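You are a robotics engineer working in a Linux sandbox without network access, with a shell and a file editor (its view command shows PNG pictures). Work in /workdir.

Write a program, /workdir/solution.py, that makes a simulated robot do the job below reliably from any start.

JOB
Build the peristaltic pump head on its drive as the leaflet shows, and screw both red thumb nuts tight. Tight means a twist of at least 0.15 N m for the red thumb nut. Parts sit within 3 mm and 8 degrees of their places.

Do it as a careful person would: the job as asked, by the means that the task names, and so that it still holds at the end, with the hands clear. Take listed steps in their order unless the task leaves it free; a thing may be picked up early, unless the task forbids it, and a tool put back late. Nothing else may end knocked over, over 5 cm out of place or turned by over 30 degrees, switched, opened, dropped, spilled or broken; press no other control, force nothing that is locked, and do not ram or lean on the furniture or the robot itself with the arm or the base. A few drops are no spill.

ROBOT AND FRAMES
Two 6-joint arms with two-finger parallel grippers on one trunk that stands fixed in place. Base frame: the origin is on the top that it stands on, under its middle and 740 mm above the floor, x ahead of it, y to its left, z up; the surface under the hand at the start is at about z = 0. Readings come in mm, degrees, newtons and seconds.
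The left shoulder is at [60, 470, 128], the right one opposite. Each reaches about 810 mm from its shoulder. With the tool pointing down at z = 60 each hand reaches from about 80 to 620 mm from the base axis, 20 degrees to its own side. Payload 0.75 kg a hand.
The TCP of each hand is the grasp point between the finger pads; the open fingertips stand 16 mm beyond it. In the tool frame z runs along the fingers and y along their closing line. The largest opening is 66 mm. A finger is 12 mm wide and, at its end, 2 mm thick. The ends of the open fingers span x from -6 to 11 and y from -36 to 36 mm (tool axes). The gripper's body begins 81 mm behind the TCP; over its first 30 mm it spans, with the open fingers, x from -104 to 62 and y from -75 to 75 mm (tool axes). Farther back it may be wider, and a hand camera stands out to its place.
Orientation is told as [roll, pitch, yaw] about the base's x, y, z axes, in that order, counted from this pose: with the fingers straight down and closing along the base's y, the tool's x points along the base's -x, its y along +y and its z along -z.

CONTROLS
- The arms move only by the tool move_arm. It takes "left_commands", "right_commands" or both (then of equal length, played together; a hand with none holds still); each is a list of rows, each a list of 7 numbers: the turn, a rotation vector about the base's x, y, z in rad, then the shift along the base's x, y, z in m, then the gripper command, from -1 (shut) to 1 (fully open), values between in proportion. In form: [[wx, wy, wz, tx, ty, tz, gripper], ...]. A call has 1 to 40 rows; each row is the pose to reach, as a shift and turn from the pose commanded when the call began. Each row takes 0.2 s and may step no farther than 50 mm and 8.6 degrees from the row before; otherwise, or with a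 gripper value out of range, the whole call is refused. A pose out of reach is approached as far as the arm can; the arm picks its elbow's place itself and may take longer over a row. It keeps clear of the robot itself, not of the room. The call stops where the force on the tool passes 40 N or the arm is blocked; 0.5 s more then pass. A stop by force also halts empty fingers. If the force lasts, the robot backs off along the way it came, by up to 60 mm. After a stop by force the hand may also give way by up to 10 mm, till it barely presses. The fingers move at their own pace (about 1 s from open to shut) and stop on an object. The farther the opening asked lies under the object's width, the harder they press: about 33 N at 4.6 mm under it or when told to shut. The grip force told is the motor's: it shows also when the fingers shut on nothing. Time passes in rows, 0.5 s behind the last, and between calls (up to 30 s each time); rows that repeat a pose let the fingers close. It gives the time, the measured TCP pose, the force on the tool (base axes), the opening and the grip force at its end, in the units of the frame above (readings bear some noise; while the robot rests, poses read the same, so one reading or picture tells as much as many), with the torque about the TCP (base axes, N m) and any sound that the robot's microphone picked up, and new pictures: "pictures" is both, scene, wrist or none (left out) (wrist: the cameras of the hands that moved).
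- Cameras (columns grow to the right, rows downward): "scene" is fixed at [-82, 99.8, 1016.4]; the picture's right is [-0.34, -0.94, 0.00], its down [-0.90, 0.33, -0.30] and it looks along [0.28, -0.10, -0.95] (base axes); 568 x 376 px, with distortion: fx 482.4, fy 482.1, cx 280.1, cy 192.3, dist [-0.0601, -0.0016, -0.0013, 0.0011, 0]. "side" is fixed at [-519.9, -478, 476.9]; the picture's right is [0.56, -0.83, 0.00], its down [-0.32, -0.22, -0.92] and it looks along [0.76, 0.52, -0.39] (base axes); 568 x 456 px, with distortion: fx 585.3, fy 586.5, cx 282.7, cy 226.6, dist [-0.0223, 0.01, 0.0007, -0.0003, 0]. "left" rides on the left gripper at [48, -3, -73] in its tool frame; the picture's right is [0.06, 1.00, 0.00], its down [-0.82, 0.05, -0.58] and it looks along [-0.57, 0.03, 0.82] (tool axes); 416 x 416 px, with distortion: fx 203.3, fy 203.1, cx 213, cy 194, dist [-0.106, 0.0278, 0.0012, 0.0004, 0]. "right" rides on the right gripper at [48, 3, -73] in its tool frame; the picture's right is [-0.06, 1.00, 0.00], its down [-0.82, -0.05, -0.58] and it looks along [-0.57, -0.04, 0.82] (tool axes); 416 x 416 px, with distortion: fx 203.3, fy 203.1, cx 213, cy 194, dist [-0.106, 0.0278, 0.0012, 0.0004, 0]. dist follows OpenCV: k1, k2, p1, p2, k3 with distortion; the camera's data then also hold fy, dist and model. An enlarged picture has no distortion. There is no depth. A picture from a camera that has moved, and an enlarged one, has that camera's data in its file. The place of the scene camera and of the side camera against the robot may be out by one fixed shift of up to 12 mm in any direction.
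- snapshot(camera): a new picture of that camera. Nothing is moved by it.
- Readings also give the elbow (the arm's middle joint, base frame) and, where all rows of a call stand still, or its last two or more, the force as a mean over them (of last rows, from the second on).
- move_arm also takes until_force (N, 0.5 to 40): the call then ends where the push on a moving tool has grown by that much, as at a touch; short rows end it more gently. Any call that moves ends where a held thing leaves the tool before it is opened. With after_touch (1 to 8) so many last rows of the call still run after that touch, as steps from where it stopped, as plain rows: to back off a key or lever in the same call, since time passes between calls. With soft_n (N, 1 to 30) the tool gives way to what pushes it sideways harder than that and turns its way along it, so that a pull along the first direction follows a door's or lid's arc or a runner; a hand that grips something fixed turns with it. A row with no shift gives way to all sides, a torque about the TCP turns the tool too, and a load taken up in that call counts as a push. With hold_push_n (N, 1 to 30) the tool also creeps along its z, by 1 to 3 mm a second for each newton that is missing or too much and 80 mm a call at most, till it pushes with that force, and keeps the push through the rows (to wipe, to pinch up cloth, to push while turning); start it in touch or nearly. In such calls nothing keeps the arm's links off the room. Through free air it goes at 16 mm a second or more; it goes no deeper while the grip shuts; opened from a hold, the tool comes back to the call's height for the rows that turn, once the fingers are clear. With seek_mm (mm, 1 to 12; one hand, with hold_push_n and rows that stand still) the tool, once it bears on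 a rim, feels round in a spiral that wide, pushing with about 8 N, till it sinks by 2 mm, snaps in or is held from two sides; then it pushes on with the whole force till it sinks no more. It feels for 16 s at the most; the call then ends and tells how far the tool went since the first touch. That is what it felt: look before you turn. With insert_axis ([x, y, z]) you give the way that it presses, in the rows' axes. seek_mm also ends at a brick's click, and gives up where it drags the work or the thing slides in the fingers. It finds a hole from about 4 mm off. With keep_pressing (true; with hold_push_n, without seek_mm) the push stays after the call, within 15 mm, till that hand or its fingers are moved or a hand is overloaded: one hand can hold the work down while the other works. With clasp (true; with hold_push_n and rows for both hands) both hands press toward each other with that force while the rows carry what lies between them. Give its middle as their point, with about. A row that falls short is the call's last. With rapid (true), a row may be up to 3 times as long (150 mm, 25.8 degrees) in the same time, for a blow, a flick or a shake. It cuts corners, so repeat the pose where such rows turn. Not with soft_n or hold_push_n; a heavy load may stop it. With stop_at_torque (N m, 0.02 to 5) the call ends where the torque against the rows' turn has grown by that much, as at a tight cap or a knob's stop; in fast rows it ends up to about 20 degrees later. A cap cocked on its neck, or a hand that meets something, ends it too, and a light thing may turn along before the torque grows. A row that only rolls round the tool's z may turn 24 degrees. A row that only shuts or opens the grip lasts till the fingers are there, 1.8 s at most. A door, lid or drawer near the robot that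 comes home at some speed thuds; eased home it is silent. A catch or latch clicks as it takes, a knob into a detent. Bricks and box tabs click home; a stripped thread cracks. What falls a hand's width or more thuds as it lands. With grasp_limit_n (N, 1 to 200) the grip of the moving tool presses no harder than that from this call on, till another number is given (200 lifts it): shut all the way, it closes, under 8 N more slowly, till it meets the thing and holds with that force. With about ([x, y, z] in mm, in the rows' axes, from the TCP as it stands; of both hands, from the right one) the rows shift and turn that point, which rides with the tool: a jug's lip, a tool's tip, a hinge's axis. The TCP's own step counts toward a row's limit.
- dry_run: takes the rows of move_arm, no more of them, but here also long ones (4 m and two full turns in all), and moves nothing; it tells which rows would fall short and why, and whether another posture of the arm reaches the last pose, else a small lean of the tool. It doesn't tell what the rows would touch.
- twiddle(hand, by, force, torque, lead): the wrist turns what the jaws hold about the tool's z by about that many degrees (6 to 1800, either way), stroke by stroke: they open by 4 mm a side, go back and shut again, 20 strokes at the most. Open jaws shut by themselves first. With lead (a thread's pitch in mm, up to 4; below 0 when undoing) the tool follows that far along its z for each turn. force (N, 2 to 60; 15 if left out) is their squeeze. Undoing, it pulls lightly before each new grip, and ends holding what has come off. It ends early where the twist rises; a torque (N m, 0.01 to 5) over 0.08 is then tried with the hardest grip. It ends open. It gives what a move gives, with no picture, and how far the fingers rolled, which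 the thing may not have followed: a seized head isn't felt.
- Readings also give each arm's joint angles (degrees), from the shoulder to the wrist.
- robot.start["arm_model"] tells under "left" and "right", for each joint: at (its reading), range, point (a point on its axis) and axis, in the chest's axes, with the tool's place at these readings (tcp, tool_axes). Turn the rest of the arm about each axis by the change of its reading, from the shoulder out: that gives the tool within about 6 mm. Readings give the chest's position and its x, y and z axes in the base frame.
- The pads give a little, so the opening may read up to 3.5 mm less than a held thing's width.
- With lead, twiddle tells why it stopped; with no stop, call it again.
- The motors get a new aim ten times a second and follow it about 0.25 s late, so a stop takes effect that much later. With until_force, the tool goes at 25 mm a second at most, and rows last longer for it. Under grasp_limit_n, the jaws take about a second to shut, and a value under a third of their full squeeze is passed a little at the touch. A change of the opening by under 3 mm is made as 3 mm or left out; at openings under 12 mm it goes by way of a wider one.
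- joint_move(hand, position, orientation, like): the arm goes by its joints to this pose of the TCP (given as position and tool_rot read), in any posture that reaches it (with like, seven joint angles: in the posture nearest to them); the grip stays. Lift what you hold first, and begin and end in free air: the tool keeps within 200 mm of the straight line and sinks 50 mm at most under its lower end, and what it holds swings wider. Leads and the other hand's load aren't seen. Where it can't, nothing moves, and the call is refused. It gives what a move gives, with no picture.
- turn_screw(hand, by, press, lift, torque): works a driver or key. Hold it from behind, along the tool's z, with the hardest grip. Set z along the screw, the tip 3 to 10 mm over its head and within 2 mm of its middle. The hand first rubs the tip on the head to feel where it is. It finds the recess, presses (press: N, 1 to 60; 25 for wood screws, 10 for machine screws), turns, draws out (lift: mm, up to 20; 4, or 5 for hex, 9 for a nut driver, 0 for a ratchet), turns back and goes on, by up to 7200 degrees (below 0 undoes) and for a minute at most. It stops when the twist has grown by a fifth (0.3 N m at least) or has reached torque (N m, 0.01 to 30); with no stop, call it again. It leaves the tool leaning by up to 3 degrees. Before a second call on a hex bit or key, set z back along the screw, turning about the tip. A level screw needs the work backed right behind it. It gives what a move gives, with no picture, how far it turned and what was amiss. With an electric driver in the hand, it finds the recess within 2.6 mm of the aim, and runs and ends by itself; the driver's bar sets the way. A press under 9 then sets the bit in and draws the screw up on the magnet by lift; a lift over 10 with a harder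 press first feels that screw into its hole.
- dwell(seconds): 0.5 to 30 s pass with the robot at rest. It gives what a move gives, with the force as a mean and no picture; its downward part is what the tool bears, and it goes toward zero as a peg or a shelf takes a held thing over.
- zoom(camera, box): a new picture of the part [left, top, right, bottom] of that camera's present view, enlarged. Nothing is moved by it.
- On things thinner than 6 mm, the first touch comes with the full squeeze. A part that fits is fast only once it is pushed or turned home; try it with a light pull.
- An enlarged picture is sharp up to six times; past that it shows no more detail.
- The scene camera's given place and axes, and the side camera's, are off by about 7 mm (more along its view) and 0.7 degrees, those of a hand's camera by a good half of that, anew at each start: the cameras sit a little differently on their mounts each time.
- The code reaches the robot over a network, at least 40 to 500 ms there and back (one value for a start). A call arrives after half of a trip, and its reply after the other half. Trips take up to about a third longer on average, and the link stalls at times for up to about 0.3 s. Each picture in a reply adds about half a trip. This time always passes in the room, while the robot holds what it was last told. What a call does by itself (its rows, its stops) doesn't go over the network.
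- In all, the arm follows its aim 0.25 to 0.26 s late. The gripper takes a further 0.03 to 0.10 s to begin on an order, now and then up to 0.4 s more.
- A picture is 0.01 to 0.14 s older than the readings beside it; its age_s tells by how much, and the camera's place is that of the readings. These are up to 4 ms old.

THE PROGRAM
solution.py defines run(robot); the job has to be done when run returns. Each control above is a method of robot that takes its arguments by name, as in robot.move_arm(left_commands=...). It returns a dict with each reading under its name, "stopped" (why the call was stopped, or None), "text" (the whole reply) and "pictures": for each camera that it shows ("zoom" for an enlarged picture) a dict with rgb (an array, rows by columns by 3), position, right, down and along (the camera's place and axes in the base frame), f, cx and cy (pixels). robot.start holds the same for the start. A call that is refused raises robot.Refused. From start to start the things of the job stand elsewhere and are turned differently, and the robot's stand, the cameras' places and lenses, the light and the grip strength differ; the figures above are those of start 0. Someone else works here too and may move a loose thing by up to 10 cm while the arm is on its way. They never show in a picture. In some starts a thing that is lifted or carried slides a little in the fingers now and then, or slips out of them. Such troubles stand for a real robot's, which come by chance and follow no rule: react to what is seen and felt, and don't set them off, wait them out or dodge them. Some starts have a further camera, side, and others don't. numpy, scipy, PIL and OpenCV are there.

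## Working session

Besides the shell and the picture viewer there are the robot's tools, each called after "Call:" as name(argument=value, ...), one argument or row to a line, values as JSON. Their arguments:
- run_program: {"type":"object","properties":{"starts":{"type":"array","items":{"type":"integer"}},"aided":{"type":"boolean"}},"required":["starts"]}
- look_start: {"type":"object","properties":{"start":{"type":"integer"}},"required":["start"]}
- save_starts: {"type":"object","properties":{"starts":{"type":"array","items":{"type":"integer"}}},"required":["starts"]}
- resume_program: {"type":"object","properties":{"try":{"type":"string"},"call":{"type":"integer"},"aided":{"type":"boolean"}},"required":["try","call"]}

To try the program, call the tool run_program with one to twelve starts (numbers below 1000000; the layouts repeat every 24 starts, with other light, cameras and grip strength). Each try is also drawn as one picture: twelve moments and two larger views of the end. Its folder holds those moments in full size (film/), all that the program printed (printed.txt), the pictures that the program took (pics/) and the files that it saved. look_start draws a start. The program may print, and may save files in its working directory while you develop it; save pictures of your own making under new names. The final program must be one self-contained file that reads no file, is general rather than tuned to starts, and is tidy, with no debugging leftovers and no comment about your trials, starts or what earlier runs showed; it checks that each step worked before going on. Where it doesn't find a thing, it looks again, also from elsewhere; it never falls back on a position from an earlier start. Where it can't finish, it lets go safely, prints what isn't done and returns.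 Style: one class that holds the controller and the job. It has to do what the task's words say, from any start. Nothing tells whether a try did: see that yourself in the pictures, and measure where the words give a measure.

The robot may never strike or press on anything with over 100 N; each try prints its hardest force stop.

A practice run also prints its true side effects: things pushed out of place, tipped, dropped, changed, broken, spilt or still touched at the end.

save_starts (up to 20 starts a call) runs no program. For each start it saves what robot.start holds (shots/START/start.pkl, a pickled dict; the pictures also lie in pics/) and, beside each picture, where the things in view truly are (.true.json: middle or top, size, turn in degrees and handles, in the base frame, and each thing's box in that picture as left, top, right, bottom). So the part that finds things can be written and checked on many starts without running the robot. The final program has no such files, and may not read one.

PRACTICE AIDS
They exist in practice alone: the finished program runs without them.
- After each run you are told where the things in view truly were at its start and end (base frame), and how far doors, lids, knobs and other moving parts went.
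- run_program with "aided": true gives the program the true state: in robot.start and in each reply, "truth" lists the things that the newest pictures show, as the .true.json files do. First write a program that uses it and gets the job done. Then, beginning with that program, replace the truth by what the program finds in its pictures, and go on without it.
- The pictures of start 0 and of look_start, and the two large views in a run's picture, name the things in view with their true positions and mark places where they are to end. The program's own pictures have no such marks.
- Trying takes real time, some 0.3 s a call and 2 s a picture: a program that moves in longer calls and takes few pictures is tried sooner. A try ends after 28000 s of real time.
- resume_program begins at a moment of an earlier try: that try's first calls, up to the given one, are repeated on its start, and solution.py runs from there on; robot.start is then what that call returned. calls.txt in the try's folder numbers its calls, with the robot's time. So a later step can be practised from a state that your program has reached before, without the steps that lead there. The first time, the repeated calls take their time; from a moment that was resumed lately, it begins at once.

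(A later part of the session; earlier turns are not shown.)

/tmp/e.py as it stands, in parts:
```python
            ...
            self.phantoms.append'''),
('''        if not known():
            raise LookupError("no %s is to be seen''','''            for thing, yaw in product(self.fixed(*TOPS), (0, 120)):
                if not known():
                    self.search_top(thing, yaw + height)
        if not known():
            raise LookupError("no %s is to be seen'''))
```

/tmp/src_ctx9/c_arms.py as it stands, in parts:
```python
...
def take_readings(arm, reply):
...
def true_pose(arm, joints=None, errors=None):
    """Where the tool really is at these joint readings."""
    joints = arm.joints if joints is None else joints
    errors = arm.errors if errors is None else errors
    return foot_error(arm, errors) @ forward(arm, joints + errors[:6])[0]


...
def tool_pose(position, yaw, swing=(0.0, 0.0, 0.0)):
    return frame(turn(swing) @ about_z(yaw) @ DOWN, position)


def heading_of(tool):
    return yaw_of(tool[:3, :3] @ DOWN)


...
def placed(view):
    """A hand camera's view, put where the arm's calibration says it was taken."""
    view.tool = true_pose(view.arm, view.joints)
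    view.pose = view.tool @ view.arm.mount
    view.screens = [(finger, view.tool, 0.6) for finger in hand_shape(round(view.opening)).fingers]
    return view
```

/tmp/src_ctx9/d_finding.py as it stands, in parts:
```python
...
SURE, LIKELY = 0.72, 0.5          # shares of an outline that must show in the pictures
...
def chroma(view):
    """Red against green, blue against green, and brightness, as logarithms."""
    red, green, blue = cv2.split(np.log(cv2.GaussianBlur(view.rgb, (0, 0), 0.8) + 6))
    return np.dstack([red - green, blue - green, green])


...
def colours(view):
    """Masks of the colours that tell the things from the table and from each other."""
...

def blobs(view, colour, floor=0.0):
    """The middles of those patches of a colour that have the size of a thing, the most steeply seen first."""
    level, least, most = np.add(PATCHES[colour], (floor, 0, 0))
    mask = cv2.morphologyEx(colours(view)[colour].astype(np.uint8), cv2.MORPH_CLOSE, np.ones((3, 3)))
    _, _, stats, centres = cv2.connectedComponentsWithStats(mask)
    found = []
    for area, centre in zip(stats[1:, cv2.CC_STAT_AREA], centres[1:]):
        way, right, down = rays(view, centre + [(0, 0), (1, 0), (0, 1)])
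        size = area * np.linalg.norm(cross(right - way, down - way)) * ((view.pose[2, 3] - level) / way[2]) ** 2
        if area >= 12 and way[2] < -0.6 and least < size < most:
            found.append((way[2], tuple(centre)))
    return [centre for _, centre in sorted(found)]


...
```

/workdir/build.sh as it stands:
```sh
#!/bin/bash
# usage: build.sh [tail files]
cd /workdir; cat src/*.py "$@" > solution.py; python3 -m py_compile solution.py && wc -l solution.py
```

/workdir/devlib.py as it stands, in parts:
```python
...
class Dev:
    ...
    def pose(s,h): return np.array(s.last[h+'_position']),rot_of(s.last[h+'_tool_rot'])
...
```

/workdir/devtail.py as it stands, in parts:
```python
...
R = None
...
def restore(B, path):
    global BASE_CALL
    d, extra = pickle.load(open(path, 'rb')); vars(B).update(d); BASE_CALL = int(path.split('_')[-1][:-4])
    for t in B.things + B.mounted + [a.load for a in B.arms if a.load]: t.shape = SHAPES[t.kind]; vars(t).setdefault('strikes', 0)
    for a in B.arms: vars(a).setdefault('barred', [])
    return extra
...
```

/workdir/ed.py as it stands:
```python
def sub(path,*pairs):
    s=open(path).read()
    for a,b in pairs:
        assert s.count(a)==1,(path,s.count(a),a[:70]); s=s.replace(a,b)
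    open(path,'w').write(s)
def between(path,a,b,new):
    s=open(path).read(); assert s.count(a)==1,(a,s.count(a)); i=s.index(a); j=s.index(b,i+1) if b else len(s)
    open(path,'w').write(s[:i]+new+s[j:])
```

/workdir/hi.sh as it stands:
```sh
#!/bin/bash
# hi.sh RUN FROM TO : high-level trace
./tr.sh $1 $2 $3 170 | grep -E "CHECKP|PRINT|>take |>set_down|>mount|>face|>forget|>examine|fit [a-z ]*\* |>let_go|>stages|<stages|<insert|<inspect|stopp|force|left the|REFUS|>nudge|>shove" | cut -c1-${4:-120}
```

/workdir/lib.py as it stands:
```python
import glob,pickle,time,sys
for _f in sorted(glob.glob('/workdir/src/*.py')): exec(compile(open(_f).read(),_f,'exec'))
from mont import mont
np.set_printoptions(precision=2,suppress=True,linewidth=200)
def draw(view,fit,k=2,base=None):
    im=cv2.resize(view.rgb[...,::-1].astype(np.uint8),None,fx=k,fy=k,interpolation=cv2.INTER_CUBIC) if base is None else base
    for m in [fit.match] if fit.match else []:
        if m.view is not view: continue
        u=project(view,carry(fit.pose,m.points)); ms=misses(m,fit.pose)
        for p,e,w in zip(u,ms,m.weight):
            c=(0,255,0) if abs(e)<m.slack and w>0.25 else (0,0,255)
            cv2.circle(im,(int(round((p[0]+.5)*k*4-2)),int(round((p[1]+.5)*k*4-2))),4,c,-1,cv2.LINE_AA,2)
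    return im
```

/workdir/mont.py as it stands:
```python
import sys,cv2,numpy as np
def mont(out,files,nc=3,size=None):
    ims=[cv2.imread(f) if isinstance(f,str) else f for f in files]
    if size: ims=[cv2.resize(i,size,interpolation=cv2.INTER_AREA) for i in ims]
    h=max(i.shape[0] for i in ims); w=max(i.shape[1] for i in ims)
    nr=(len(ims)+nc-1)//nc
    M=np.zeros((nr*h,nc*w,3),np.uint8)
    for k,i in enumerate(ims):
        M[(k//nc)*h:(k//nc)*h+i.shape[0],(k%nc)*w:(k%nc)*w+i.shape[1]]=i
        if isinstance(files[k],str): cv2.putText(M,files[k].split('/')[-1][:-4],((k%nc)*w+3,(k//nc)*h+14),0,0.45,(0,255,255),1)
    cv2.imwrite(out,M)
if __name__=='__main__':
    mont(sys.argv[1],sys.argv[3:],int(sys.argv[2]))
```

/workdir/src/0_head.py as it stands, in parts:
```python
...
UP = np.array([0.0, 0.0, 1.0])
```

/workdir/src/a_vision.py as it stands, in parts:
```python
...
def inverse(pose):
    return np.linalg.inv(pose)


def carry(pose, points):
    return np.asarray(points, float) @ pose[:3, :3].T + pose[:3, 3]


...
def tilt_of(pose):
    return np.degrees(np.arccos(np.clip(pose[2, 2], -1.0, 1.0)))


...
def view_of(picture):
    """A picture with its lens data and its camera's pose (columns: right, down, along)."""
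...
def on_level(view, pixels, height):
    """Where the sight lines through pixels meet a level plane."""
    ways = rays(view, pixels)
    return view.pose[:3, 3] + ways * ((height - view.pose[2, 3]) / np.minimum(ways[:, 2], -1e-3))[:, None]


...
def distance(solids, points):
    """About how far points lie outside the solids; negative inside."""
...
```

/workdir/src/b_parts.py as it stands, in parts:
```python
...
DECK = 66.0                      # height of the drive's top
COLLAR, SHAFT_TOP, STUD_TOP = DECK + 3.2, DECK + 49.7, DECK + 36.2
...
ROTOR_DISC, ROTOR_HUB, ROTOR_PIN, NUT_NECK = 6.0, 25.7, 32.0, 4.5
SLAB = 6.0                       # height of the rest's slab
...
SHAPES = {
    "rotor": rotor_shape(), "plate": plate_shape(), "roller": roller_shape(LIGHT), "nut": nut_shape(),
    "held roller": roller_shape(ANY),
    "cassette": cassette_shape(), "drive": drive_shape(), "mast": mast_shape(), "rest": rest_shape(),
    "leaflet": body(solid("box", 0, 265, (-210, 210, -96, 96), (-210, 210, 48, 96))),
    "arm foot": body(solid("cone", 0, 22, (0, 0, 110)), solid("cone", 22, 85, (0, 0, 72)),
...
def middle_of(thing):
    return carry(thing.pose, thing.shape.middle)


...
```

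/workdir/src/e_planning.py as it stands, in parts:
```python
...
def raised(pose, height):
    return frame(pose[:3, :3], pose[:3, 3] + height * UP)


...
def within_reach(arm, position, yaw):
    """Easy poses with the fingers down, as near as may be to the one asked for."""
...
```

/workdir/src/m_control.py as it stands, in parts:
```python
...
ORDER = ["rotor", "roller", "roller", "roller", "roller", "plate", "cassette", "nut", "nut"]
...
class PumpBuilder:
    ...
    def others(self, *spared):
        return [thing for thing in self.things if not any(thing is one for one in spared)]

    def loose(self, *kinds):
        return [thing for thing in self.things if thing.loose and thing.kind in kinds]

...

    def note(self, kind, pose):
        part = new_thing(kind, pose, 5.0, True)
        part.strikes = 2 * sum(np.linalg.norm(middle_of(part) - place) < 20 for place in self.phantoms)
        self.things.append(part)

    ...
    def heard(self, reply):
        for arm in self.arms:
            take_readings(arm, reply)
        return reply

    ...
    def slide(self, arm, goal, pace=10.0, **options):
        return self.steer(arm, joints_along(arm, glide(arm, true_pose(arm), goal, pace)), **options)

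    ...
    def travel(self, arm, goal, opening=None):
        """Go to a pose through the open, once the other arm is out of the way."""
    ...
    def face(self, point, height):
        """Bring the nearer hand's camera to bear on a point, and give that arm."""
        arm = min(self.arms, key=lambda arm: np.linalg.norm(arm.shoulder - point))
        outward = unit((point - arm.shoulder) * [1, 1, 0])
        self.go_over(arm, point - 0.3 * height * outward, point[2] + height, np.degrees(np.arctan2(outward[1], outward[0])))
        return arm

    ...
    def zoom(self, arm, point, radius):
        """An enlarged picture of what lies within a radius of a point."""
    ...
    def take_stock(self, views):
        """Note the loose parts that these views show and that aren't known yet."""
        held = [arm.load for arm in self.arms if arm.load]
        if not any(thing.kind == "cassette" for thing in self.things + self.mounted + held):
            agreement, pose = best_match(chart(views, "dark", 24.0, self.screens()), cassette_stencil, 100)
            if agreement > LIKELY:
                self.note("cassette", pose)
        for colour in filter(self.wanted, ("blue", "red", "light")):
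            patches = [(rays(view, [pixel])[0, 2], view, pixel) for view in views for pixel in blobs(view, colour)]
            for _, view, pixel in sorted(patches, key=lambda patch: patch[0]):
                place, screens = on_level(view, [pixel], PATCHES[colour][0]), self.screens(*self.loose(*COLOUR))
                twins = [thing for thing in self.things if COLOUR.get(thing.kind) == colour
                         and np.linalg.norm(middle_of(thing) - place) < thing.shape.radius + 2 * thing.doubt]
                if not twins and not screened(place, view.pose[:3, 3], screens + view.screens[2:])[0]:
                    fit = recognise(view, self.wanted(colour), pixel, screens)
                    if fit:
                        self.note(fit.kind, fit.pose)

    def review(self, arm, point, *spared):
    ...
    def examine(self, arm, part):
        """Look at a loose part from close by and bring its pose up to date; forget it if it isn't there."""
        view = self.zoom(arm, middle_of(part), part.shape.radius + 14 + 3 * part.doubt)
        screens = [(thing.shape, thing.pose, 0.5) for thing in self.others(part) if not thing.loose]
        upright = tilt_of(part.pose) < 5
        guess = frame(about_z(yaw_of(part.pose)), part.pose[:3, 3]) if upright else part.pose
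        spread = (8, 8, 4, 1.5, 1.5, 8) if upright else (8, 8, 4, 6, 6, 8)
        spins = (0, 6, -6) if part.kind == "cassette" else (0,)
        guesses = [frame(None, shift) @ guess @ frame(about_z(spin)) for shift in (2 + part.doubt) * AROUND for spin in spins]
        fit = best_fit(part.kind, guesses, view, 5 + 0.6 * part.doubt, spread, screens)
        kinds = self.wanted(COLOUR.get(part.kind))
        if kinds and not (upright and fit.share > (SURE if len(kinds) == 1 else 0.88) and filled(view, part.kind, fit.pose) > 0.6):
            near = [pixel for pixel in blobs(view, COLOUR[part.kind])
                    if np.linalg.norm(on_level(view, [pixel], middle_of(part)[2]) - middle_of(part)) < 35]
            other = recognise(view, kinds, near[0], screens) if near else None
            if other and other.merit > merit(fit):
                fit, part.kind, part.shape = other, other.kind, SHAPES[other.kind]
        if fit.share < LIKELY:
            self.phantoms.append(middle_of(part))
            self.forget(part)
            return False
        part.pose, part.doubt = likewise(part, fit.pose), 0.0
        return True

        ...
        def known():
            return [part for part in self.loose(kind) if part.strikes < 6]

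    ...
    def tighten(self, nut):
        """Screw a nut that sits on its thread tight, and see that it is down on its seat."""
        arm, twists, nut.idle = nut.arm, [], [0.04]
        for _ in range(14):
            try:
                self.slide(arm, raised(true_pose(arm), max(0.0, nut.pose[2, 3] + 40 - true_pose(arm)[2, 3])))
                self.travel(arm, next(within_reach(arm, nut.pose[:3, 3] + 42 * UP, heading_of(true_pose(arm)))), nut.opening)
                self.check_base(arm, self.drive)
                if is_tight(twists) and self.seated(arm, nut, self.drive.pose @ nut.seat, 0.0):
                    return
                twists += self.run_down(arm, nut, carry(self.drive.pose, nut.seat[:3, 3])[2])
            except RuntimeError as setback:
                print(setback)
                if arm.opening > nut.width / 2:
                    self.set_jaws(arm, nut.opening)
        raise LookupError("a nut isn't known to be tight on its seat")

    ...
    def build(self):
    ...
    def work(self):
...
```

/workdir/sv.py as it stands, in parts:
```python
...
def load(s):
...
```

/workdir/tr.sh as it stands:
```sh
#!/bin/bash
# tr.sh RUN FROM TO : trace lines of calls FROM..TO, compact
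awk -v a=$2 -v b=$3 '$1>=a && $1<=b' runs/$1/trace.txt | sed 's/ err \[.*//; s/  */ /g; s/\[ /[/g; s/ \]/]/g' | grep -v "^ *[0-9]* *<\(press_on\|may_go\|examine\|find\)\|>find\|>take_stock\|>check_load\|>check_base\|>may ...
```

```bash
cd /workdir && export OMP_NUM_THREADS=1; python3 - <<'EOF'
s=open('/tmp/e.py').read()
i=s.index("('''        if not known():\n            raise LookupError(\"no %s is to be seen'''")
s=s[:i]+'''(\'\'\'        if not known():
            raise LookupError("no %s is to be seen\'\'\',\'\'\'        for height, thing in product((170, 250), self.others()):
            if not known() and (thing is self.drive or thing.kind == "rest"):
                view = self.zoom(self.face(middle_of(thing), height), middle_of(thing), 110)
                for floor in TOPS:
                    self.take_stock([view], floor)
        if not known():
            raise LookupError("no %s is to be seen\'\'\'),
('PITCH = 1.0  ','TOPS = (SLAB, DECK, COLLAR + ROTOR_DISC, DECK + 26, COLLAR + ROTOR_HUB + 8)       # on which a part may fall\\nPITCH = 1.0  '))
'''
open('/tmp/e.py','w').write(s)
EOF
python3 /tmp/e.py; ls runs/036_start247/ckpt* runs/036_start240/ckpt* runs/036_start256/ckpt* runs/036_start253/ckpt*; ./hi.sh 036_start253 280 420 | head -40; ./hi.sh 036_start256 60 200 | head -30
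```

```text
runs/036_start240/ckpt_108.pkl
runs/036_start240/ckpt_151.pkl
runs/036_start240/ckpt_23.pkl
runs/036_start240/ckpt_247.pkl
runs/036_start240/ckpt_68.pkl
runs/036_start247/ckpt_139.pkl
runs/036_start247/ckpt_163.pkl
runs/036_start247/ckpt_23.pkl
runs/036_start247/ckpt_48.pkl
runs/036_start247/ckpt_79.pkl
runs/036_start253/ckpt_112.pkl
runs/036_start253/ckpt_135.pkl
runs/036_start253/ckpt_184.pkl
runs/036_start253/ckpt_223.pkl
runs/036_start253/ckpt_23.pkl
runs/036_start253/ckpt_280.pkl
runs/036_start253/ckpt_316.pkl
runs/036_start253/ckpt_354.pkl
runs/036_start253/ckpt_452.pkl
runs/036_start253/ckpt_496.pkl
runs/036_start253/ckpt_89.pkl
runs/036_start256/ckpt_119.pkl
runs/036_start256/ckpt_147.pkl
runs/036_start256/ckpt_205.pkl
runs/036_start256/ckpt_23.pkl
runs/036_start256/ckpt_71.pkl
280 <inspect True
280 CHECKPOINT 280
280 >take cassette[228. 312. 0.] .
281 >examine L cassette[228. 312. 0.]
282 fit cassette* 0.88/171 at [228.9 311.7 0.2] yaw 75.4 tilt 0.1 d [0.9 -0.3 0.2 0.1 -0.1 0.4]
289 >mount L drive with plate[268.9 94.7 0.3] [[0. 0. 66.]]
313 <insert True
313 >let_go L 45.0
316 <inspect True
316 CHECKPOINT 316
316 >take nut[89.9 96.9 -2.7] .
317 >examine L nut[89.9 96.9 -2.7]
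318 fit nut* 0.79/124 at [89.2 98.4 0.1] yaw 0.1 tilt 0.5 d [-0.7 1.5 2.8 0.4 -0.3 0.1]
327 >mount L drive with cassette[268.8 95.4 -0.4] [[0. 0. 102.9] [0. 64. 92.]]
338 mv 3 went [0.4 -0.6 -3.7] off [0.3 -0.6 6.3 -0.6 -0.1 -0.1] F [-1.3 1.4 2.7] w 18.6 j62 M-0.01 12 w 4 (left hand): t
339 mv 2 went [-0.4 0.1 -0.3] off [-0.1 -0.5 6. -0.5 -0.1 -0.2] F [-1. 1.1 4.1] w 18.6 j62 M0.02 12 w 3 (left hand): the
350 mv 3 went [-0.6 0.3 -9.3] off [-0.4 0.4 0.7 0.2 0.1 -0.1] F [0.8 -2.4 3.2] w 18.6 j62 M0.00 12 w 4 (left hand): the 
351 >let_go L 12.0
354 <inspect True
354 CHECKPOINT 354
 68 <insert True
 68 >let_go R 45.0
 71 <inspect True
 71 CHECKPOINT 71
 71 >take roller[114. 25. -0.6] .
 73 >examine L roller[114. 25. -0.6]
 74 fit roller* 0.98/124 at [116.3 23.6 -1.2] yaw 0.0 tilt 0.5 d [2.2 -1.5 -0.6 0.5 0.2 0.]
 86 PRINT DROP roller [116.4 24.9 28.3]
 89 >let_go L 10.0
 91 PRINT the roller has slipped out of the hand
 91 >forget roller[117. 23.1 32.8]
 91 <inspect False
 91 >take roller[54.3 -98.1 -1.5] .
 93 >examine R roller[54.3 -98.1 -1.5]
 94 fit roller* 1.00/125 at [53.5 -98.1 0.] yaw 0.0 tilt 0.3 d [-0.8 0. 1.5 -0.3 0.1 0.]
 95 fit roller* 0.96/95 at [118.5 24.8 -3.3] yaw -0.0 tilt 1.5 d [1.9 1.6 -3.3 0.9 -1.2 -0.]
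102 >mount R rotor[228.6 38. 68.8] [4]
116 <insert True
116 >let_go R 45.0
119 <inspect True
119 CHECKPOINT 119
119 >take roller[118.5 24.8 -3.3] .
121 >examine L roller[118.5 24.8 -3.3]
122 fit roller* 0.98/123 at [119.1 25.5 -1.2] yaw -0.1 tilt 0.4 d [0.6 0.7 2.1 0.4 0. -0.]
134 >mount L rotor[228.9 38.2 69.8] [[0. 21. 6.] [-21. 0. 6.] [0. -21. 6.]]
144 <insert True
144 >let_go L 45.0
147 <inspect True
147 CHECKPOINT 147
147 >take roller[-3.1 162.3 -1.4] .
```

```bash
cd /workdir && cat > res.sh <<'EOF'
#!/bin/bash
# res.sh RUN CALL [LAST] : build a solution that resumes from a checkpoint and stops once LAST parts are done
cat > /tmp/t_res.py <<E
RESUME = True
def dev(B):
    restore(B, '/workdir/runs/$1/ckpt_$2.pkl'); B.heard(R.start)
    del ORDER[${3:-9}:]
    B.work(); print('done', B.done)
E
./build.sh devtail.py /tmp/t_res.py
EOF
chmod +x res.sh; ./res.sh 036_start247 163 5
```

```text
2053 solution.py
```

Call:
resume_program(
  try="036_start247",
  call=163,
)

```text
start 247: the program ran to its end; ended at 437 s after 75 calls; force stops 0; side effects: none; picture: runs/037_start247/film.png
truly, at the start (base frame, mm): pump drive middle [194.0, 60.0, 58.0], turned -90.0 degrees; rotor middle [36.0, -147.0, 16.0], turned -16.0 degrees; rotor plate middle [200.0, -210.0, 22.0], turned -88.0 degrees; roller middle [131.0, -48.0, 10.0], turned 167.0 degrees; roller middle [117.0, -291.0, 10.0], turned 79.0 degrees; roller middle [285.0, -80.0, 10.0], turned -177.0 degrees; roller middle [253.0, -290.0, 10.0], turned -171.0 degrees; tube cassette middle [164.0, 275.0, 13.0], turned -136.0 degrees; red thumb nut middle [53.0, 310.0, 7.0], turned 111.0 degrees; red thumb nut middle [126.0, -85.0, 7.0], turned 79.0 degrees; pump head leaflet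 middle [442.0, -37.0, 133.0], turned -89.0 degrees; rotor rest middle [198.0, -166.0, 9.0], turned -88.0 degrees
truly, at the end (base frame, mm): pump drive middle [194.0, 60.0, 58.0], turned -90.0 degrees; rotor middle [180.0, 60.0, 85.0], turned -92.0 degrees; rotor plate middle [200.0, -210.0, 22.0], turned -88.0 degrees; roller middle [181.0, 81.0, 85.0], turned 165.0 degrees; roller middle [201.0, 59.0, 85.0], turned 157.0 degrees; roller middle [195.0, 24.0, 76.0], turned -120.0 degrees; roller middle [159.0, 61.0, 85.0], turned -23.0 degrees; tube cassette middle [164.0, 275.0, 13.0], turned -136.0 degrees; red thumb nut middle [53.0, 310.0, 7.0], turned 111.0 degrees; red thumb nut middle [126.0, -85.0, 7.0], turned 79.0 degrees; rotor rest middle [198.0, -166.0, 9.0], turned -88.0 degrees
done 5
```

```bash
cd /workdir && ./tr.sh 037_start247 40 80 150 | grep -v " mv \|>settle\|>travel" | head -60
```

```text
 41 >go_over L [60 200.0] 240 -130.0
 43 >go_over L [330 330.0] 240 20.0
 45 >go_over L [0 260.0] 240 150.0
 47 >face [195.1 60.2 60.1] 170
 47 >go_over L [179.1 108.7 60.1] 230.1 -71.7
 48 <face L
 49 fit roller* 0.25/32 at [196.9 -123.2 5.1] yaw 0.0 tilt 0.0 d [-0.3 -0.7 -0.9 0. -0. 0.]
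 49 fit roller* 0.56/50 at [193.5 -117.8 14.1] yaw -3.1 tilt 97.4 d [-3.9 -3. 0.5 -24. 58.6 55.5]
 49 fit roller* 0.12/11 at [257.3 57. 66.3] yaw 0.0 tilt 0.0 d [0.3 -1.7 0.3 0. -0. 0.]
 49 fit roller* 0.50/42 at [243.9 60.3 72.6] yaw -2.4 tilt 73.5 d [-13.9 -7.1 -1. -74.1 58.2 55.]
 49 fit roller* 0.07/8 at [152. 5.6 66.4] yaw 0.0 tilt 0.0 d [-0. -2. 0.4 0. 0. 0.]
 49 fit roller* 0.15/12 at [137.4 10.2 73.2] yaw 0.2 tilt 89.6 d [-14.6 -5.6 -0.4 -69.6 68.9 69.1]
 49 fit roller* 0.84/89 at [181.3 83.7 80.] yaw 0.0 tilt 0.7 d [1.1 -3.7 -12. -0.7 -0.4 0.]
 49 fit roller* 0.75/80 at [160.2 63.5 78.8] yaw -0.0 tilt 0.9 d [0.2 -4.1 -13.2 -0.9 0.3 -0.]
 49 fit roller* 0.80/75 at [179.9 45. 82.4] yaw 0.0 tilt 0.4 d [0.9 -1.1 -9.6 0.4 -0. 0.]
 49 >way_for roller[179.9 45. 82.4] [[0.0 [202. 60.2 74.7]]]
 49 <way_for .
 49 >take roller[179.9 45. 82.4] .
 50 >examine L roller[179.9 45. 82.4]
 51 fit roller* 1.00/31 at [181.1 40.6 76.9] yaw 0.1 tilt 1.6 d [1.2 -4.4 -5.5 -1.5 -0.6 0.]
 51 >review L [181. 40.8 86.4] roller[181.1 40.6 76.9]
 52 fit roller 1.00/58 at [181.8 81.4 78.9] yaw 0.0 tilt 0.7 d [0.5 -2.3 -1.1 -0. 0. -0.]
 52 fit roller 0.84/57 at [160.9 62.1 77.7] yaw 0.0 tilt 0.9 d [0.7 -1.4 -1.2 -0. -0. 0.]
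 54 >press_on L [183.1 33. 97.3] 14
 58 fit held roller 0.96/81 at [2.9 0.2 23.2] yaw 70.2 tilt 166.5 d [0. 0.2 1.6 -0.4 1.6 -0.9]
 58 >mount L rotor[181. 60.8 68.8] [[0. 21. 6.]]
 59 >line_up L rotor[181. 60.8 68.8] [0. 21. 6.] 30.0
 60 fit held roller 0.94/80 at [2.3 0.3 24.9] yaw 68.8 tilt 166.8 d [-0.6 0.1 1.7 -0.1 0.4 -0.2]
 61 fit drive 0.67/312 at [181.3 61.5 0.7] yaw -90.1 tilt 0.2 d [0.5 0.9 0.9 -0.1 -0.3 0.4]
 62 fit rotor 0.88/255 at [181.6 61.6 69.9] yaw -89.9 tilt 0.1 d [0.5 -0.2 0.2 -0.2 0. 1.1]
 65 fit held roller 0.96/82 at [2.2 0.4 25.3] yaw 68.7 tilt 166.9 d [-0.1 0. 0.3 -0. 0.1 -0.]
 66 fit drive 0.67/294 at [181.3 61. 0.4] yaw -90.1 tilt 0.1 d [-0.1 -0.5 -0.3 -0.1 -0. -0.]
 67 fit rotor 0.83/241 at [181.5 61.3 69.5] yaw -90.0 tilt 0.1 d [-0. 0. -0. 0. 0.1 -0.]
 68 <line_up [210.3 60.9 99.6]
 68 >insert L [210.3 60.9 99.6]
 68 >press_on L [210.3 60.9 119.6] 18
 70 >press_on L [210.3 60.9 98.6] 18
 71 <insert True
 71 >let_go L 45.0
 73 <let_go roller[202.7 61. 73.9]
 73 >inspect L roller[202.7 61. 73.9] rotor[181.5 61.3 69.5] [[0. 21. 6.]]
 73 >seated L roller[202.7 61. 73.9] [202.5 61.2 75.5] 26.0
 74 fit roller 0.97/101 at [202. 60.6 76.] yaw 75.0 tilt 0.1 d [-0.5 -0.7 0.5 -0. -0.1 -0.]
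 74 fit roller 0.98/103 at [202. 60.6 76.3] yaw 75.0 tilt 0.1 d [-0.5 -0.6 -4.3 -0. -0.2 0.]
 74 fit roller 0.97/102 at [202. 60.6 76.5] yaw 75.0 tilt 0.2 d [-0.5 -0.6 -9. 0. -0.2 0.]
 74 fit roller 0.44/54 at [202.3 60.6 91.2] yaw 75.0 tilt 0.6 d [-0.2 -0.7 0.6 -0.1 -0.6 -0.]
 74 fit roller 0.34/42 at [201.9 60.6 94.5] yaw 75.0 tilt 1.4 d [-0.6 -0.7 -1. -0.4 1.4 0.]
 74 fit roller 0.30/37 at [201.4 60.6 99.5] yaw 75.0 tilt 1.2 d [-1.1 -0.7 -1. -0.5 1.1 0.]
 74 fit roller 0.24/29 at [201.2 60.9 105.4] yaw 75.0 tilt 1.7 d [-1.2 -0.3 -0.2 -0.4 1.6 -0.]
 74 <seated True
 74 <inspect True
 74 >accept roller[202. 60.6 76.3]
 74 >withdraw L
 74 >park L
 75 PRINT done 5
 75 cpu 15
```

```bash
cd /workdir && export OMP_NUM_THREADS=1; cat > /tmp/v.py <<'EOF'
from lib import *
run='037_start247'
log=pickle.load(open('/workdir/runs/%s/log.pkl'%run,'rb')); st=pickle.load(open('/workdir/runs/%s/state.pkl'%run,'rb'))
arms={a.name:a for a in st['arms']}
for e in log:
    if e.get('call')=='move_arm' and 'r' in e:
        for a in arms.values(): take_readings(a,e['r'])
    if e.get('call')=='zoom' and e['n']==49:
        a=arms[e['k']['camera']]; v=view_of(e['r']['pictures']['zoom']); v.arm,v.joints,v.opening=a,a.joints,a.opening; placed(v); break
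level=76
disc = cv2.getStructuringElement(cv2.MORPH_ELLIPSE, (int(22 * v.focal[0] / (v.pose[2, 3] - level)),) * 2)
th=cv2.morphologyEx(chroma(v)[..., 2], cv2.MORPH_TOPHAT, disc)
print(v.rgb.shape,disc.shape,[on_level(v,[p],76)[0] for p in blobs(v,'light',66)])
im=np.hstack([v.rgb[...,::-1].astype(np.uint8),cv2.applyColorMap(np.clip(th*500,0,255).astype(np.uint8),cv2.COLORMAP_JET),np.dstack([((th>.12)&colours(v)['light']).astype(np.uint8)*255]*3)])
cv2.imwrite('/tmp/a.png',im)
EOF
python3 /tmp/v.py
```

```text
(416, 416, 3) (45, 45) [array([182.82,  78.87,  76.  ]), array([160.26,  56.41,  76.  ]), array([187.23,  32.3 ,  76.  ]), array([256.77,  58.91,  76.  ]), array([152.09,   7.93,  76.  ]), array([189.21, -64.49,  76.  ])]
```

View /tmp/a.png

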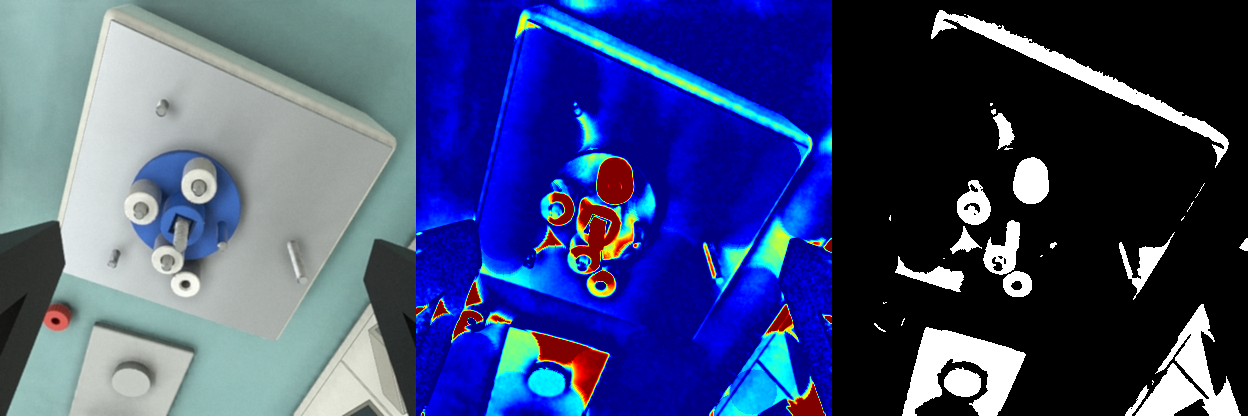

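```bash
cd /workdir && export OMP_NUM_THREADS=1; cat > /tmp/e.py <<'EOF'
from ed import *
d='src/d_finding.py'
sub(d,('''    mask = colours(view)[colour]
    if colour == "light" and floor:       # only its brightness tells a roller from the grey things
        disc = cv2.getStructuringElement(cv2.MORPH_ELLIPSE, (int(22 * view.focal[0] / (view.pose[2, 3] - level)),) * 2)
        mask = mask & (cv2.morphologyEx(chroma(view)[..., 2], cv2.MORPH_TOPHAT, disc) > 0.12)
    mask = cv2.morphologyEx(mask.astype(np.uint8), cv2.MORPH_CLOSE, np.ones((3, 3)))
''','''    if colour == "light" and floor:
        return bright_spots(view, level)
    mask = cv2.morphologyEx(colours(view)[colour].astype(np.uint8), cv2.MORPH_CLOSE, np.ones((3, 3)))
'''),
('''def blobs(view''','''def bright_spots(view, level):
    """Where something of a roller's size is brighter than what lies round it: on grey, its colour doesn't tell."""
    scale = view.focal[0] / (view.pose[2, 3] - level)
    disc = cv2.getStructuringElement(cv2.MORPH_ELLIPSE, (int(22 * scale),) * 2)
    rise = np.minimum(cv2.morphologyEx(chroma(view)[..., 2], cv2.MORPH_TOPHAT, disc), 0.3) * colours(view)["light"]
    rise = cv2.GaussianBlur(rise, (0, 0), 4 * scale)
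    rows, columns = np.nonzero((rise > 0.08) & (rise == cv2.dilate(rise, np.ones((int(8 * scale),) * 2))))
    return list(zip(columns, rows))


def blobs(view'''))
m='src/m_control.py'
sub(m,('''                    if fit:
                        self.note(fit.kind, fit.pose)''','''                    if fit and fit.share > (SURE if floor else LIKELY) and not self.is_taken(fit.kind, fit.pose):
                        self.note(fit.kind, fit.pose)'''),
('''    def note(self, kind, pose):''','''    def is_taken(self, kind, pose):
        """Whether a part at this pose would be where a mounted one is."""
        middle = carry(pose, SHAPES[kind].middle)
        return any(distance(part.shape.solids, carry(inverse(part.pose), middle)) < 1 for part in self.mounted)

    def note(self, kind, pose):'''),
('''        if fit.share < LIKELY:
            self.phantoms.append''','''        if fit.share < LIKELY or self.is_taken(part.kind, fit.pose):
            self.phantoms.append'''))
EOF
python3 /tmp/e.py; cat > /tmp/v.py <<'EOF'
from lib import *
import __main__
run='037_start247'
log=pickle.load(open('/workdir/runs/%s/log.pkl'%run,'rb')); d,_=pickle.load(open('/workdir/runs/036_start247/ckpt_163.pkl','rb'))
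B=PumpBuilder.__new__(PumpBuilder); vars(B).update(d)
for t in B.things+B.mounted: t.shape=SHAPES[t.kind]
arms={a.name:a for a in B.arms}
for e in log:
    if e.get('call')=='move_arm' and 'r' in e:
        for a in arms.values(): take_readings(a,e['r'])
    if e.get('call')=='zoom' and e['n']==49:
        a=arms[e['k']['camera']]; v=view_of(e['r']['pictures']['zoom']); v.arm,v.joints,v.opening=a,a.joints,a.opening; placed(v); break
rc=recognise
def recognise(view,kinds,pixel,screens,floor):
    f=rc(view,kinds,pixel,screens,floor); print(floor,on_level(view,[pixel],floor+10)[0],f and (f.pose[:3,3],round(tilt_of(f.pose)),round(f.share,2),f.count)); return f
t0=time.time()
for floor in TOPS: B.take_stock([v],floor)
print([(t.kind,t.pose[:3,3]) for t in B.loose('roller')],time.time()-t0)
EOF
python3 /tmp/v.py
```

```text
[('roller', array([195.93,  23.48,  63.17]))] 5.190558910369873
```

```bash
cd /workdir && export OMP_NUM_THREADS=1; cat > /tmp/e.py <<'EOF'
from ed import *
m='src/m_control.py'
between(m,'    def is_taken(','    def note(','''    def is_mounted(self, kind, pose):
        """Whether a part seen at this pose is one that has been fitted already."""
        middle = carry(pose, SHAPES[kind].middle)
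        return any(part.kind == kind and np.linalg.norm((middle_of(part) - middle)[:2]) < 9 for part in self.mounted)

''')
s=open(m).read().replace('is_taken','is_mounted'); open(m,'w').write(s)
sub(m,('''                self.slide(arm, raised(true_pose(arm), max(0.0, nut.pose[2, 3] + 40 - true_pose(arm)[2, 3])))
                self.travel(arm, next(within_reach(arm, nut.pose[:3, 3] + 42 * UP, heading_of(true_pose(arm)))), nut.opening)
''','''                self.slide(arm, raised(true_pose(arm), max(0.0, nut.pose[2, 3] + 40 - true_pose(arm)[2, 3])))
                self.travel(arm, tool_pose(nut.pose[:3, 3] + 42 * UP, heading_of(true_pose(arm))), nut.opening)
'''))
EOF
grep -n "within_reach" src/*.py
```

```text
src/e_planning.py:152:def within_reach(arm, position, yaw):
src/m_control.py:167:        for pose in within_reach(arm, np.array([point[0], point[1], height], float), yaw):
src/m_control.py:654:                self.travel(arm, next(within_reach(arm, nut.pose[:3, 3] + 42 * UP, heading_of(true_pose(arm)))), nut.opening)
```

```bash
cd /workdir && export OMP_NUM_THREADS=1; python3 - <<'EOF'
s=open('/tmp/e.py').read(); open('/tmp/e.py','w').write(s[:s.index("sub(m,(")])
EOF
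python3 /tmp/e.py; ./res.sh 036_start247 163 5
```

```text
2066 solution.py
```

Call:
resume_program(
  try="036_start247",
  call=163,
)

```text
start 247: the program ran to its end; ended at 435 s after 73 calls; force stops 0; side effects: none; picture: runs/038_start247/film.png
truly, at the start (base frame, mm): pump drive middle [194.0, 60.0, 58.0], turned -90.0 degrees; rotor middle [36.0, -147.0, 16.0], turned -16.0 degrees; rotor plate middle [200.0, -210.0, 22.0], turned -88.0 degrees; roller middle [131.0, -48.0, 10.0], turned 167.0 degrees; roller middle [117.0, -291.0, 10.0], turned 79.0 degrees; roller middle [285.0, -80.0, 10.0], turned -177.0 degrees; roller middle [253.0, -290.0, 10.0], turned -171.0 degrees; tube cassette middle [164.0, 275.0, 13.0], turned -136.0 degrees; red thumb nut middle [53.0, 310.0, 7.0], turned 111.0 degrees; red thumb nut middle [126.0, -85.0, 7.0], turned 79.0 degrees; pump head leaflet middle [442.0, -37.0, 133.0], turned -89.0 degrees; rotor rest middle [198.0, -166.0, 9.0], turned -88.0 degrees
truly, at the end (base frame, mm): pump drive middle [194.0, 60.0, 58.0], turned -90.0 degrees; rotor middle [180.0, 60.0, 85.0], turned -92.0 degrees; rotor plate middle [200.0, -210.0, 22.0], turned -88.0 degrees; roller middle [180.0, 81.0, 85.0], turned 165.0 degrees; roller middle [179.0, 39.0, 85.0], turned 86.0 degrees; roller middle [201.0, 59.0, 85.0], turned -39.0 degrees; roller middle [159.0, 61.0, 85.0], turned -23.0 degrees; tube cassette middle [164.0, 275.0, 13.0], turned -136.0 degrees; red thumb nut middle [53.0, 310.0, 7.0], turned 111.0 degrees; red thumb nut middle [126.0, -85.0, 7.0], turned 79.0 degrees; rotor rest middle [198.0, -166.0, 9.0], turned -88.0 degrees
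done 5
```

```bash
cd /workdir && sed -i 's/^P_DROP = .*/P_DROP = 0.33/' t_drop.py && ./build.sh devtail.py t_drop.py
```

```text
2080 solution.py
```

Call:
run_program(
  starts=[264,266,268,270,272,274,277,280],
)

```text
start 264: the program ran to its end; ended at 880 s after 505 calls; force stops 0; side effects: none; picture: runs/039_start264/film.png
truly, at the start (base frame, mm): pump drive middle [170.0, 34.0, 58.0], turned 133.0 degrees; rotor middle [100.0, -216.0, 16.0], turned -48.0 degrees; rotor plate middle [183.0, -220.0, 22.0], turned -82.0 degrees; roller middle [9.0, -228.0, 10.0], turned 84.0 degrees; roller middle [322.0, -139.0, 10.0], turned -126.0 degrees; roller middle [207.0, -308.0, 10.0], turned 178.0 degrees; roller middle [26.0, -78.0, 10.0], turned 92.0 degrees; tube cassette middle [273.0, 300.0, 13.0], turned -115.0 degrees; red thumb nut middle [10.0, 186.0, 7.0], turned 55.0 degrees; red thumb nut middle [252.0, 199.0, 7.0], turned -87.0 degrees; pump head leaflet middle [491.0, 84.0, 133.0], turned -96.0 degrees; rotor rest middle [177.0, -176.0, 9.0], turned -82.0 degrees
truly, at the end (base frame, mm): pump drive middle [169.0, 34.0, 58.0], turned 133.0 degrees; rotor middle [180.0, 44.0, 85.0], turned -48.0 degrees; rotor plate middle [180.0, 43.0, 99.0], turned -48.0 degrees; roller middle [194.0, 28.0, 85.0], turned -126.0 degrees; roller middle [164.0, 30.0, 85.0], turned -166.0 degrees; roller middle [165.0, 59.0, 85.0], turned -97.0 degrees; roller middle [195.0, 58.0, 85.0], turned 51.0 degrees; tube cassette middle [170.0, 34.0, 79.0], turned 133.0 degrees; red thumb nut middle [133.0, 0.0, 99.0], turned 28.0 degrees; red thumb nut middle [180.0, 44.0, 110.0], turned -94.0 degrees; rotor rest middle [177.0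, -176.0, 9.0], turned -82.0 degrees
the roller has slipped out of the hand
the plate has slipped out of the hand
the nut has slipped out of the hand
done 9

start 266: the program ran to its end; ended at 734 s after 453 calls; force stops 0; side effects: none; picture: runs/039_start266/film.png
truly, at the start (base frame, mm): pump drive middle [149.0, -66.0, 58.0], turned 94.0 degrees; rotor middle [2.0, 128.0, 16.0], turned 111.0 degrees; rotor plate middle [236.0, 229.0, 22.0], turned 93.0 degrees; roller middle [280.0, -106.0, 10.0], turned -178.0 degrees; roller middle [127.0, 70.0, 10.0], turned 13.0 degrees; roller middle [86.0, 260.0, 10.0], turned 160.0 degrees; roller middle [198.0, 353.0, 10.0], turned -91.0 degrees; tube cassette middle [30.0, -284.0, 13.0], turned 116.0 degrees; red thumb nut middle [318.0, -155.0, 7.0], turned -72.0 degrees; red thumb nut middle [210.0, -340.0, 7.0], turned 115.0 degrees; rotor rest middle [238.0, 186.0, 9.0], turned 93.0 degrees
truly, at the end (base frame, mm): pump drive middle [149.0, -67.0, 58.0], turned 94.0 degrees; rotor middle [163.0, -66.0, 85.0], turned 1.0 degrees; rotor plate middle [163.0, -66.0, 99.0], turned 91.0 degrees; roller middle [163.0, -87.0, 85.0], turned -104.0 degrees; roller middle [163.0, -45.0, 85.0], turned 44.0 degrees; roller middle [142.0, -67.0, 85.0], turned 57.0 degrees; roller middle [184.0, -66.0, 85.0], turned -117.0 degrees; tube cassette middle [149.0, -67.0, 79.0], turned 94.0 degrees; red thumb nut middle [99.0, -70.0, 99.0], turned 137.0 degrees; red thumb nut middle [163.0, -66.0, 110.0], turned 79.0 degrees; rotor rest middle [238.0, 186.0, 9.0], turned 93.0 degrees
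the nut has slipped out of the hand
the nut has slipped out of the hand
done 9

start 268: the program ran to its end; ended at 791 s after 500 calls; force stops 0; side effects: none; picture: runs/039_start268/film.png
truly, at the start (base frame, mm): pump drive middle [276.0, 93.0, 58.0], turned 1.0 degrees; rotor middle [122.0, -23.0, 24.0], turned -95.0 degrees; rotor plate middle [285.0, -185.0, 22.0], turned -69.0 degrees; roller middle [65.0, -89.0, 10.0], turned 81.0 degrees; roller middle [74.0, -284.0, 10.0], turned 18.0 degrees; roller middle [48.0, -230.0, 10.0], turned -175.0 degrees; roller middle [216.0, -317.0, 10.0], turned 16.0 degrees; tube cassette middle [53.0, 228.0, 13.0], turned 22.0 degrees; red thumb nut middle [158.0, 194.0, 7.0], turned 145.0 degrees; red thumb nut middle [153.0, -18.0, 7.0], turned -81.0 degrees; pump head leaflet middle [476.0, -40.0, 133.0], turned -89.0 degrees; rotor rest middle [269.0, -144.0, 9.0], turned -69.0 degrees
truly, at the end (base frame, mm): pump drive middle [276.0, 93.0, 58.0], turned 1.0 degrees; rotor middle [276.0, 79.0, 85.0], turned -90.0 degrees; rotor plate middle [276.0, 79.0, 99.0], turned -90.0 degrees; roller middle [276.0, 100.0, 85.0], turned -172.0 degrees; roller middle [255.0, 79.0, 85.0], turned 92.0 degrees; roller middle [276.0, 58.0, 85.0], turned 170.0 degrees; roller middle [297.0, 79.0, 85.0], turned -43.0 degrees; tube cassette middle [276.0, 92.0, 79.0], turned 1.0 degrees; red thumb nut middle [275.0, 143.0, 99.0], turned 135.0 degrees; red thumb nut middle [276.0, 79.0, 110.0], turned -81.0 degrees; rotor rest middle [269.0, -144.0, 9.0], turned -69.0 degrees
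the roller has slipped out of the hand
done 9

start 270: the program ran to its end; ended at 408 s after 205 calls; force stops 0; side effects: pp roller3 is still touched; picture: runs/039_start270/film.png
truly, at the start (base frame, mm): pump drive middle [267.0, 118.0, 58.0], turned -4.0 degrees; rotor middle [15.0, -217.0, 16.0], turned -6.0 degrees; rotor plate middle [163.0, -254.0, 22.0], turned -93.0 degrees; roller middle [119.0, -15.0, 10.0], turned -84.0 degrees; roller middle [112.0, 145.0, 10.0], turned 178.0 degrees; roller middle [239.0, -95.0, 10.0], turned -169.0 degrees; roller middle [284.0, -31.0, 10.0], turned 40.0 degrees; tube cassette middle [133.0, 308.0, 13.0], turned 73.0 degrees; red thumb nut middle [20.0, 308.0, 7.0], turned -103.0 degrees; red thumb nut middle [53.0, 166.0, 7.0], turned -110.0 degrees; rotor rest middle [165.0, -210.0, 9.0], turned -93.0 degrees; pump head leaflet middle [464.0, 8.0, 133.0], turned -90.0 degrees
truly, at the end (base frame, mm): pump drive middle [267.0, 118.0, 58.0], turned -4.0 degrees; rotor middle [266.0, 104.0, 85.0], turned 87.0 degrees; rotor plate middle [163.0, -254.0, 22.0], turned -93.0 degrees; roller middle [267.0, 125.0, 85.0], turned -134.0 degrees; roller middle [245.0, 105.0, 85.0], turned -157.0 degrees; roller middle [259.0, 12.0, 8.0], turned 131.0 degrees; roller middle [236.0, 2.0, 41.0], turned 34.0 degrees; tube cassette middle [133.0, 308.0, 13.0], turned 73.0 degrees; red thumb nut middle [20.0, 308.0, 7.0], turned -103.0 degrees; red thumb nut middle [53.0, 166.0, 7.0], turned -110.0 degrees; rotor rest middle [165.0, -210.0, 9.0], turned -93.0 degrees; pump head leaflet middle [464.0, 8.0, 133.0], turned -90.0 degrees
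the rotor has slipped out of the hand
the roller has slipped out of the hand
no place to set the roller down
no place to set the roller down
no place to set the roller down
no place to set the roller down
done 3

start 272: the program ran to its end; ended at 546 s after 282 calls; force stops 0; side effects: none; picture: runs/039_start272/film.png
truly, at the start (base frame, mm): pump drive middle [225.0, 49.0, 58.0], turned -9.0 degrees; rotor middle [129.0, -98.0, 25.0], turned 28.0 degrees; rotor plate middle [183.0, -194.0, 22.0], turned -84.0 degrees; roller middle [37.0, -108.0, 10.0], turned 14.0 degrees; roller middle [326.0, -281.0, 10.0], turned 90.0 degrees; roller middle [97.0, -318.0, 10.0], turned 171.0 degrees; roller middle [277.0, -243.0, 10.0], turned -168.0 degrees; tube cassette middle [105.0, 238.0, 13.0], turned -174.0 degrees; red thumb nut middle [20.0, 141.0, 7.0], turned 86.0 degrees; red thumb nut middle [191.0, 229.0, 7.0], turned -144.0 degrees; rotor rest middle [178.0, -151.0, 9.0], turned -84.0 degrees
truly, at the end (base frame, mm): pump drive middle [225.0, 49.0, 58.0], turned -9.0 degrees; rotor middle [222.0, 35.0, 85.0], turned -100.0 degrees; rotor plate middle [183.0, -34.0, 29.0], turned -25.0 degrees; roller middle [219.0, 15.0, 85.0], turned 18.0 degrees; roller middle [243.0, 32.0, 85.0], turned -112.0 degrees; roller middle [226.0, 56.0, 85.0], turned -40.0 degrees; roller middle [202.0, 39.0, 85.0], turned -40.0 degrees; tube cassette middle [105.0, 238.0, 13.0], turned -174.0 degrees; red thumb nut middle [20.0, 141.0, 7.0], turned 86.0 degrees; red thumb nut middle [191.0, 229.0, 7.0], turned -144.0 degrees; rotor rest middle [178.0, -151.0, 9.0], turned -84.0 degrees; pump head leaflet middle [425.0, 42.0, 133.0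], turned -90.0 degrees
the roller has slipped out of the hand
the plate has slipped out of the hand
Gave up: no plate is to be seen that a hand can take. Not done: plate,
done 5

start 274: the program ran to its end; ended at 854 s after 400 calls; force stops 0; side effects: none; picture: runs/039_start274/film.png
truly, at the start (base frame, mm): pump drive middle [223.0, 10.0, 58.0], turned -103.0 degrees; rotor middle [251.0, -346.0, 25.0], turned 170.0 degrees; rotor plate middle [173.0, -223.0, 22.0], turned -90.0 degrees; roller middle [286.0, -349.0, 10.0], turned -43.0 degrees; roller middle [35.0, -267.0, 10.0], turned -26.0 degrees; roller middle [115.0, -325.0, 10.0], turned 44.0 degrees; roller middle [4.0, -105.0, 10.0], turned 86.0 degrees; tube cassette middle [100.0, 218.0, 13.0], turned 87.0 degrees; red thumb nut middle [250.0, 193.0, 7.0], turned 175.0 degrees; red thumb nut middle [6.0, 125.0, 7.0], turned -179.0 degrees; pump head leaflet middle [462.0, 25.0, 133.0], turned -100.0 degrees; rotor rest middle [173.0, -179.0, 9.0], turned -90.0 degrees
truly, at the end (base frame, mm): pump drive middle [223.0, 10.0, 58.0], turned -103.0 degrees; rotor middle [210.0, 13.0, 85.0], turned 165.0 degrees; rotor plate middle [173.0, -223.0, 22.0], turned -90.0 degrees; roller middle [204.0, -7.0, 85.0], turned 18.0 degrees; roller middle [190.0, 18.0, 85.0], turned 172.0 degrees; roller middle [230.0, 7.0, 85.0], turned -30.0 degrees; roller middle [203.0, -37.0, 74.0], turned 161.0 degrees; tube cassette middle [100.0, 218.0, 13.0], turned 87.0 degrees; red thumb nut middle [250.0, 193.0, 7.0], turned 175.0 degrees; red thumb nut middle [6.0, 125.0, 7.0], turned -179.0 degrees; rotor rest middle [173.0, -179.0, 9.0], turned -90.0 degrees
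the roller has slipped out of the hand
the roller has slipped out of the hand
Gave up: no roller is to be seen that a hand can take. Not done: rolle
done 4

start 277: the program ran to its end; ended at 867 s after 460 calls; force stops 0; side effects: none; picture: runs/039_start277/film.png
truly, at the start (base frame, mm): pump drive middle [266.0, 106.0, 58.0], turned 16.0 degrees; rotor middle [162.0, -317.0, 16.0], turned 9.0 degrees; rotor plate middle [90.0, -171.0, 22.0], turned -91.0 degrees; roller middle [82.0, -314.0, 10.0], turned 135.0 degrees; roller middle [100.0, 135.0, 10.0], turned 6.0 degrees; roller middle [190.0, -115.0, 10.0], turned -3.0 degrees; roller middle [206.0, -26.0, 10.0], turned -53.0 degrees; tube cassette middle [217.0, 313.0, 13.0], turned 75.0 degrees; red thumb nut middle [116.0, 198.0, 7.0], turned -48.0 degrees; red thumb nut middle [90.0, 96.0, 7.0], turned 166.0 degrees; pump head leaflet middle [500.0, 74.0, 133.0], turned -86.0 degrees; rotor rest middle [90.0, -127.0, 9.0], turned -91.0 degrees
truly, at the end (base frame, mm): pump drive middle [266.0, 106.0, 58.0], turned 16.0 degrees; rotor middle [270.0, 93.0, 85.0], turned 104.0 degrees; rotor plate middle [269.0, 92.0, 99.0], turned -75.0 degrees; roller middle [290.0, 98.0, 85.0], turned 16.0 degrees; roller middle [249.0, 87.0, 85.0], turned 117.0 degrees; roller middle [275.0, 72.0, 85.0], turned 7.0 degrees; tube cassette middle [266.0, 106.0, 79.0], turned 16.0 degrees; red thumb nut middle [205.0, 133.0, 73.0], turned 118.0 degrees; red thumb nut middle [252.0, 155.0, 99.0], turned 63.0 degrees; rotor rest middle [90.0, -127.0, 9.0], turned -91.0 degrees
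the nut has slipped out of the hand
Gave up: no nut is to be seen that a hand can take. Not done: nut.
done 8

start 280: the program ran to its end; ended at 1380 s after 556 calls; force stops 0; side effects: none; picture: runs/039_start280/film.png
truly, at the start (base frame, mm): pump drive middle [235.0, 24.0, 58.0], turned -179.0 degrees; rotor middle [51.0, -260.0, 16.0], turned -49.0 degrees; rotor plate middle [218.0, -225.0, 22.0], turned -109.0 degrees; roller middle [1.0, -138.0, 10.0], turned -121.0 degrees; roller middle [6.0, 162.0, 10.0], turned -62.0 degrees; roller middle [120.0, 23.0, 10.0], turned -19.0 degrees; roller middle [58.0, -95.0, 10.0], turned -17.0 degrees; tube cassette middle [194.0, 219.0, 13.0], turned 151.0 degrees; red thumb nut middle [293.0, 396.0, 7.0], turned -59.0 degrees; red thumb nut middle [29.0, 220.0, 7.0], turned 94.0 degrees; pump head leaflet middle [443.0, -10.0, 133.0], turned -90.0 degrees; rotor rest middle [232.0, -183.0, 9.0], turned -109.0 degrees
truly, at the end (base frame, mm): pump drive middle [235.0, 24.0, 58.0], turned -179.0 degrees; rotor middle [235.0, 38.0, 85.0], turned 92.0 degrees; rotor plate middle [218.0, -225.0, 22.0], turned -109.0 degrees; roller middle [214.0, 38.0, 85.0], turned 64.0 degrees; roller middle [234.0, 59.0, 85.0], turned 31.0 degrees; roller middle [146.0, 54.0, 8.0], turned -141.0 degrees; roller middle [235.0, 17.0, 85.0], turned 90.0 degrees; tube cassette middle [194.0, 219.0, 13.0], turned 151.0 degrees; red thumb nut middle [293.0, 396.0, 7.0], turned -59.0 degrees; red thumb nut middle [29.0, 220.0, 7.0], turned 94.0 degrees; rotor rest middle [232.0, -183.0, 9.0], turned -109.0 degrees
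the rotor has slipped out of the hand
the roller has slipped out of the hand
the roller has slipped out of the hand
Gave up: no roller is to be seen that a hand can take. Not done: rolle
done 4
```

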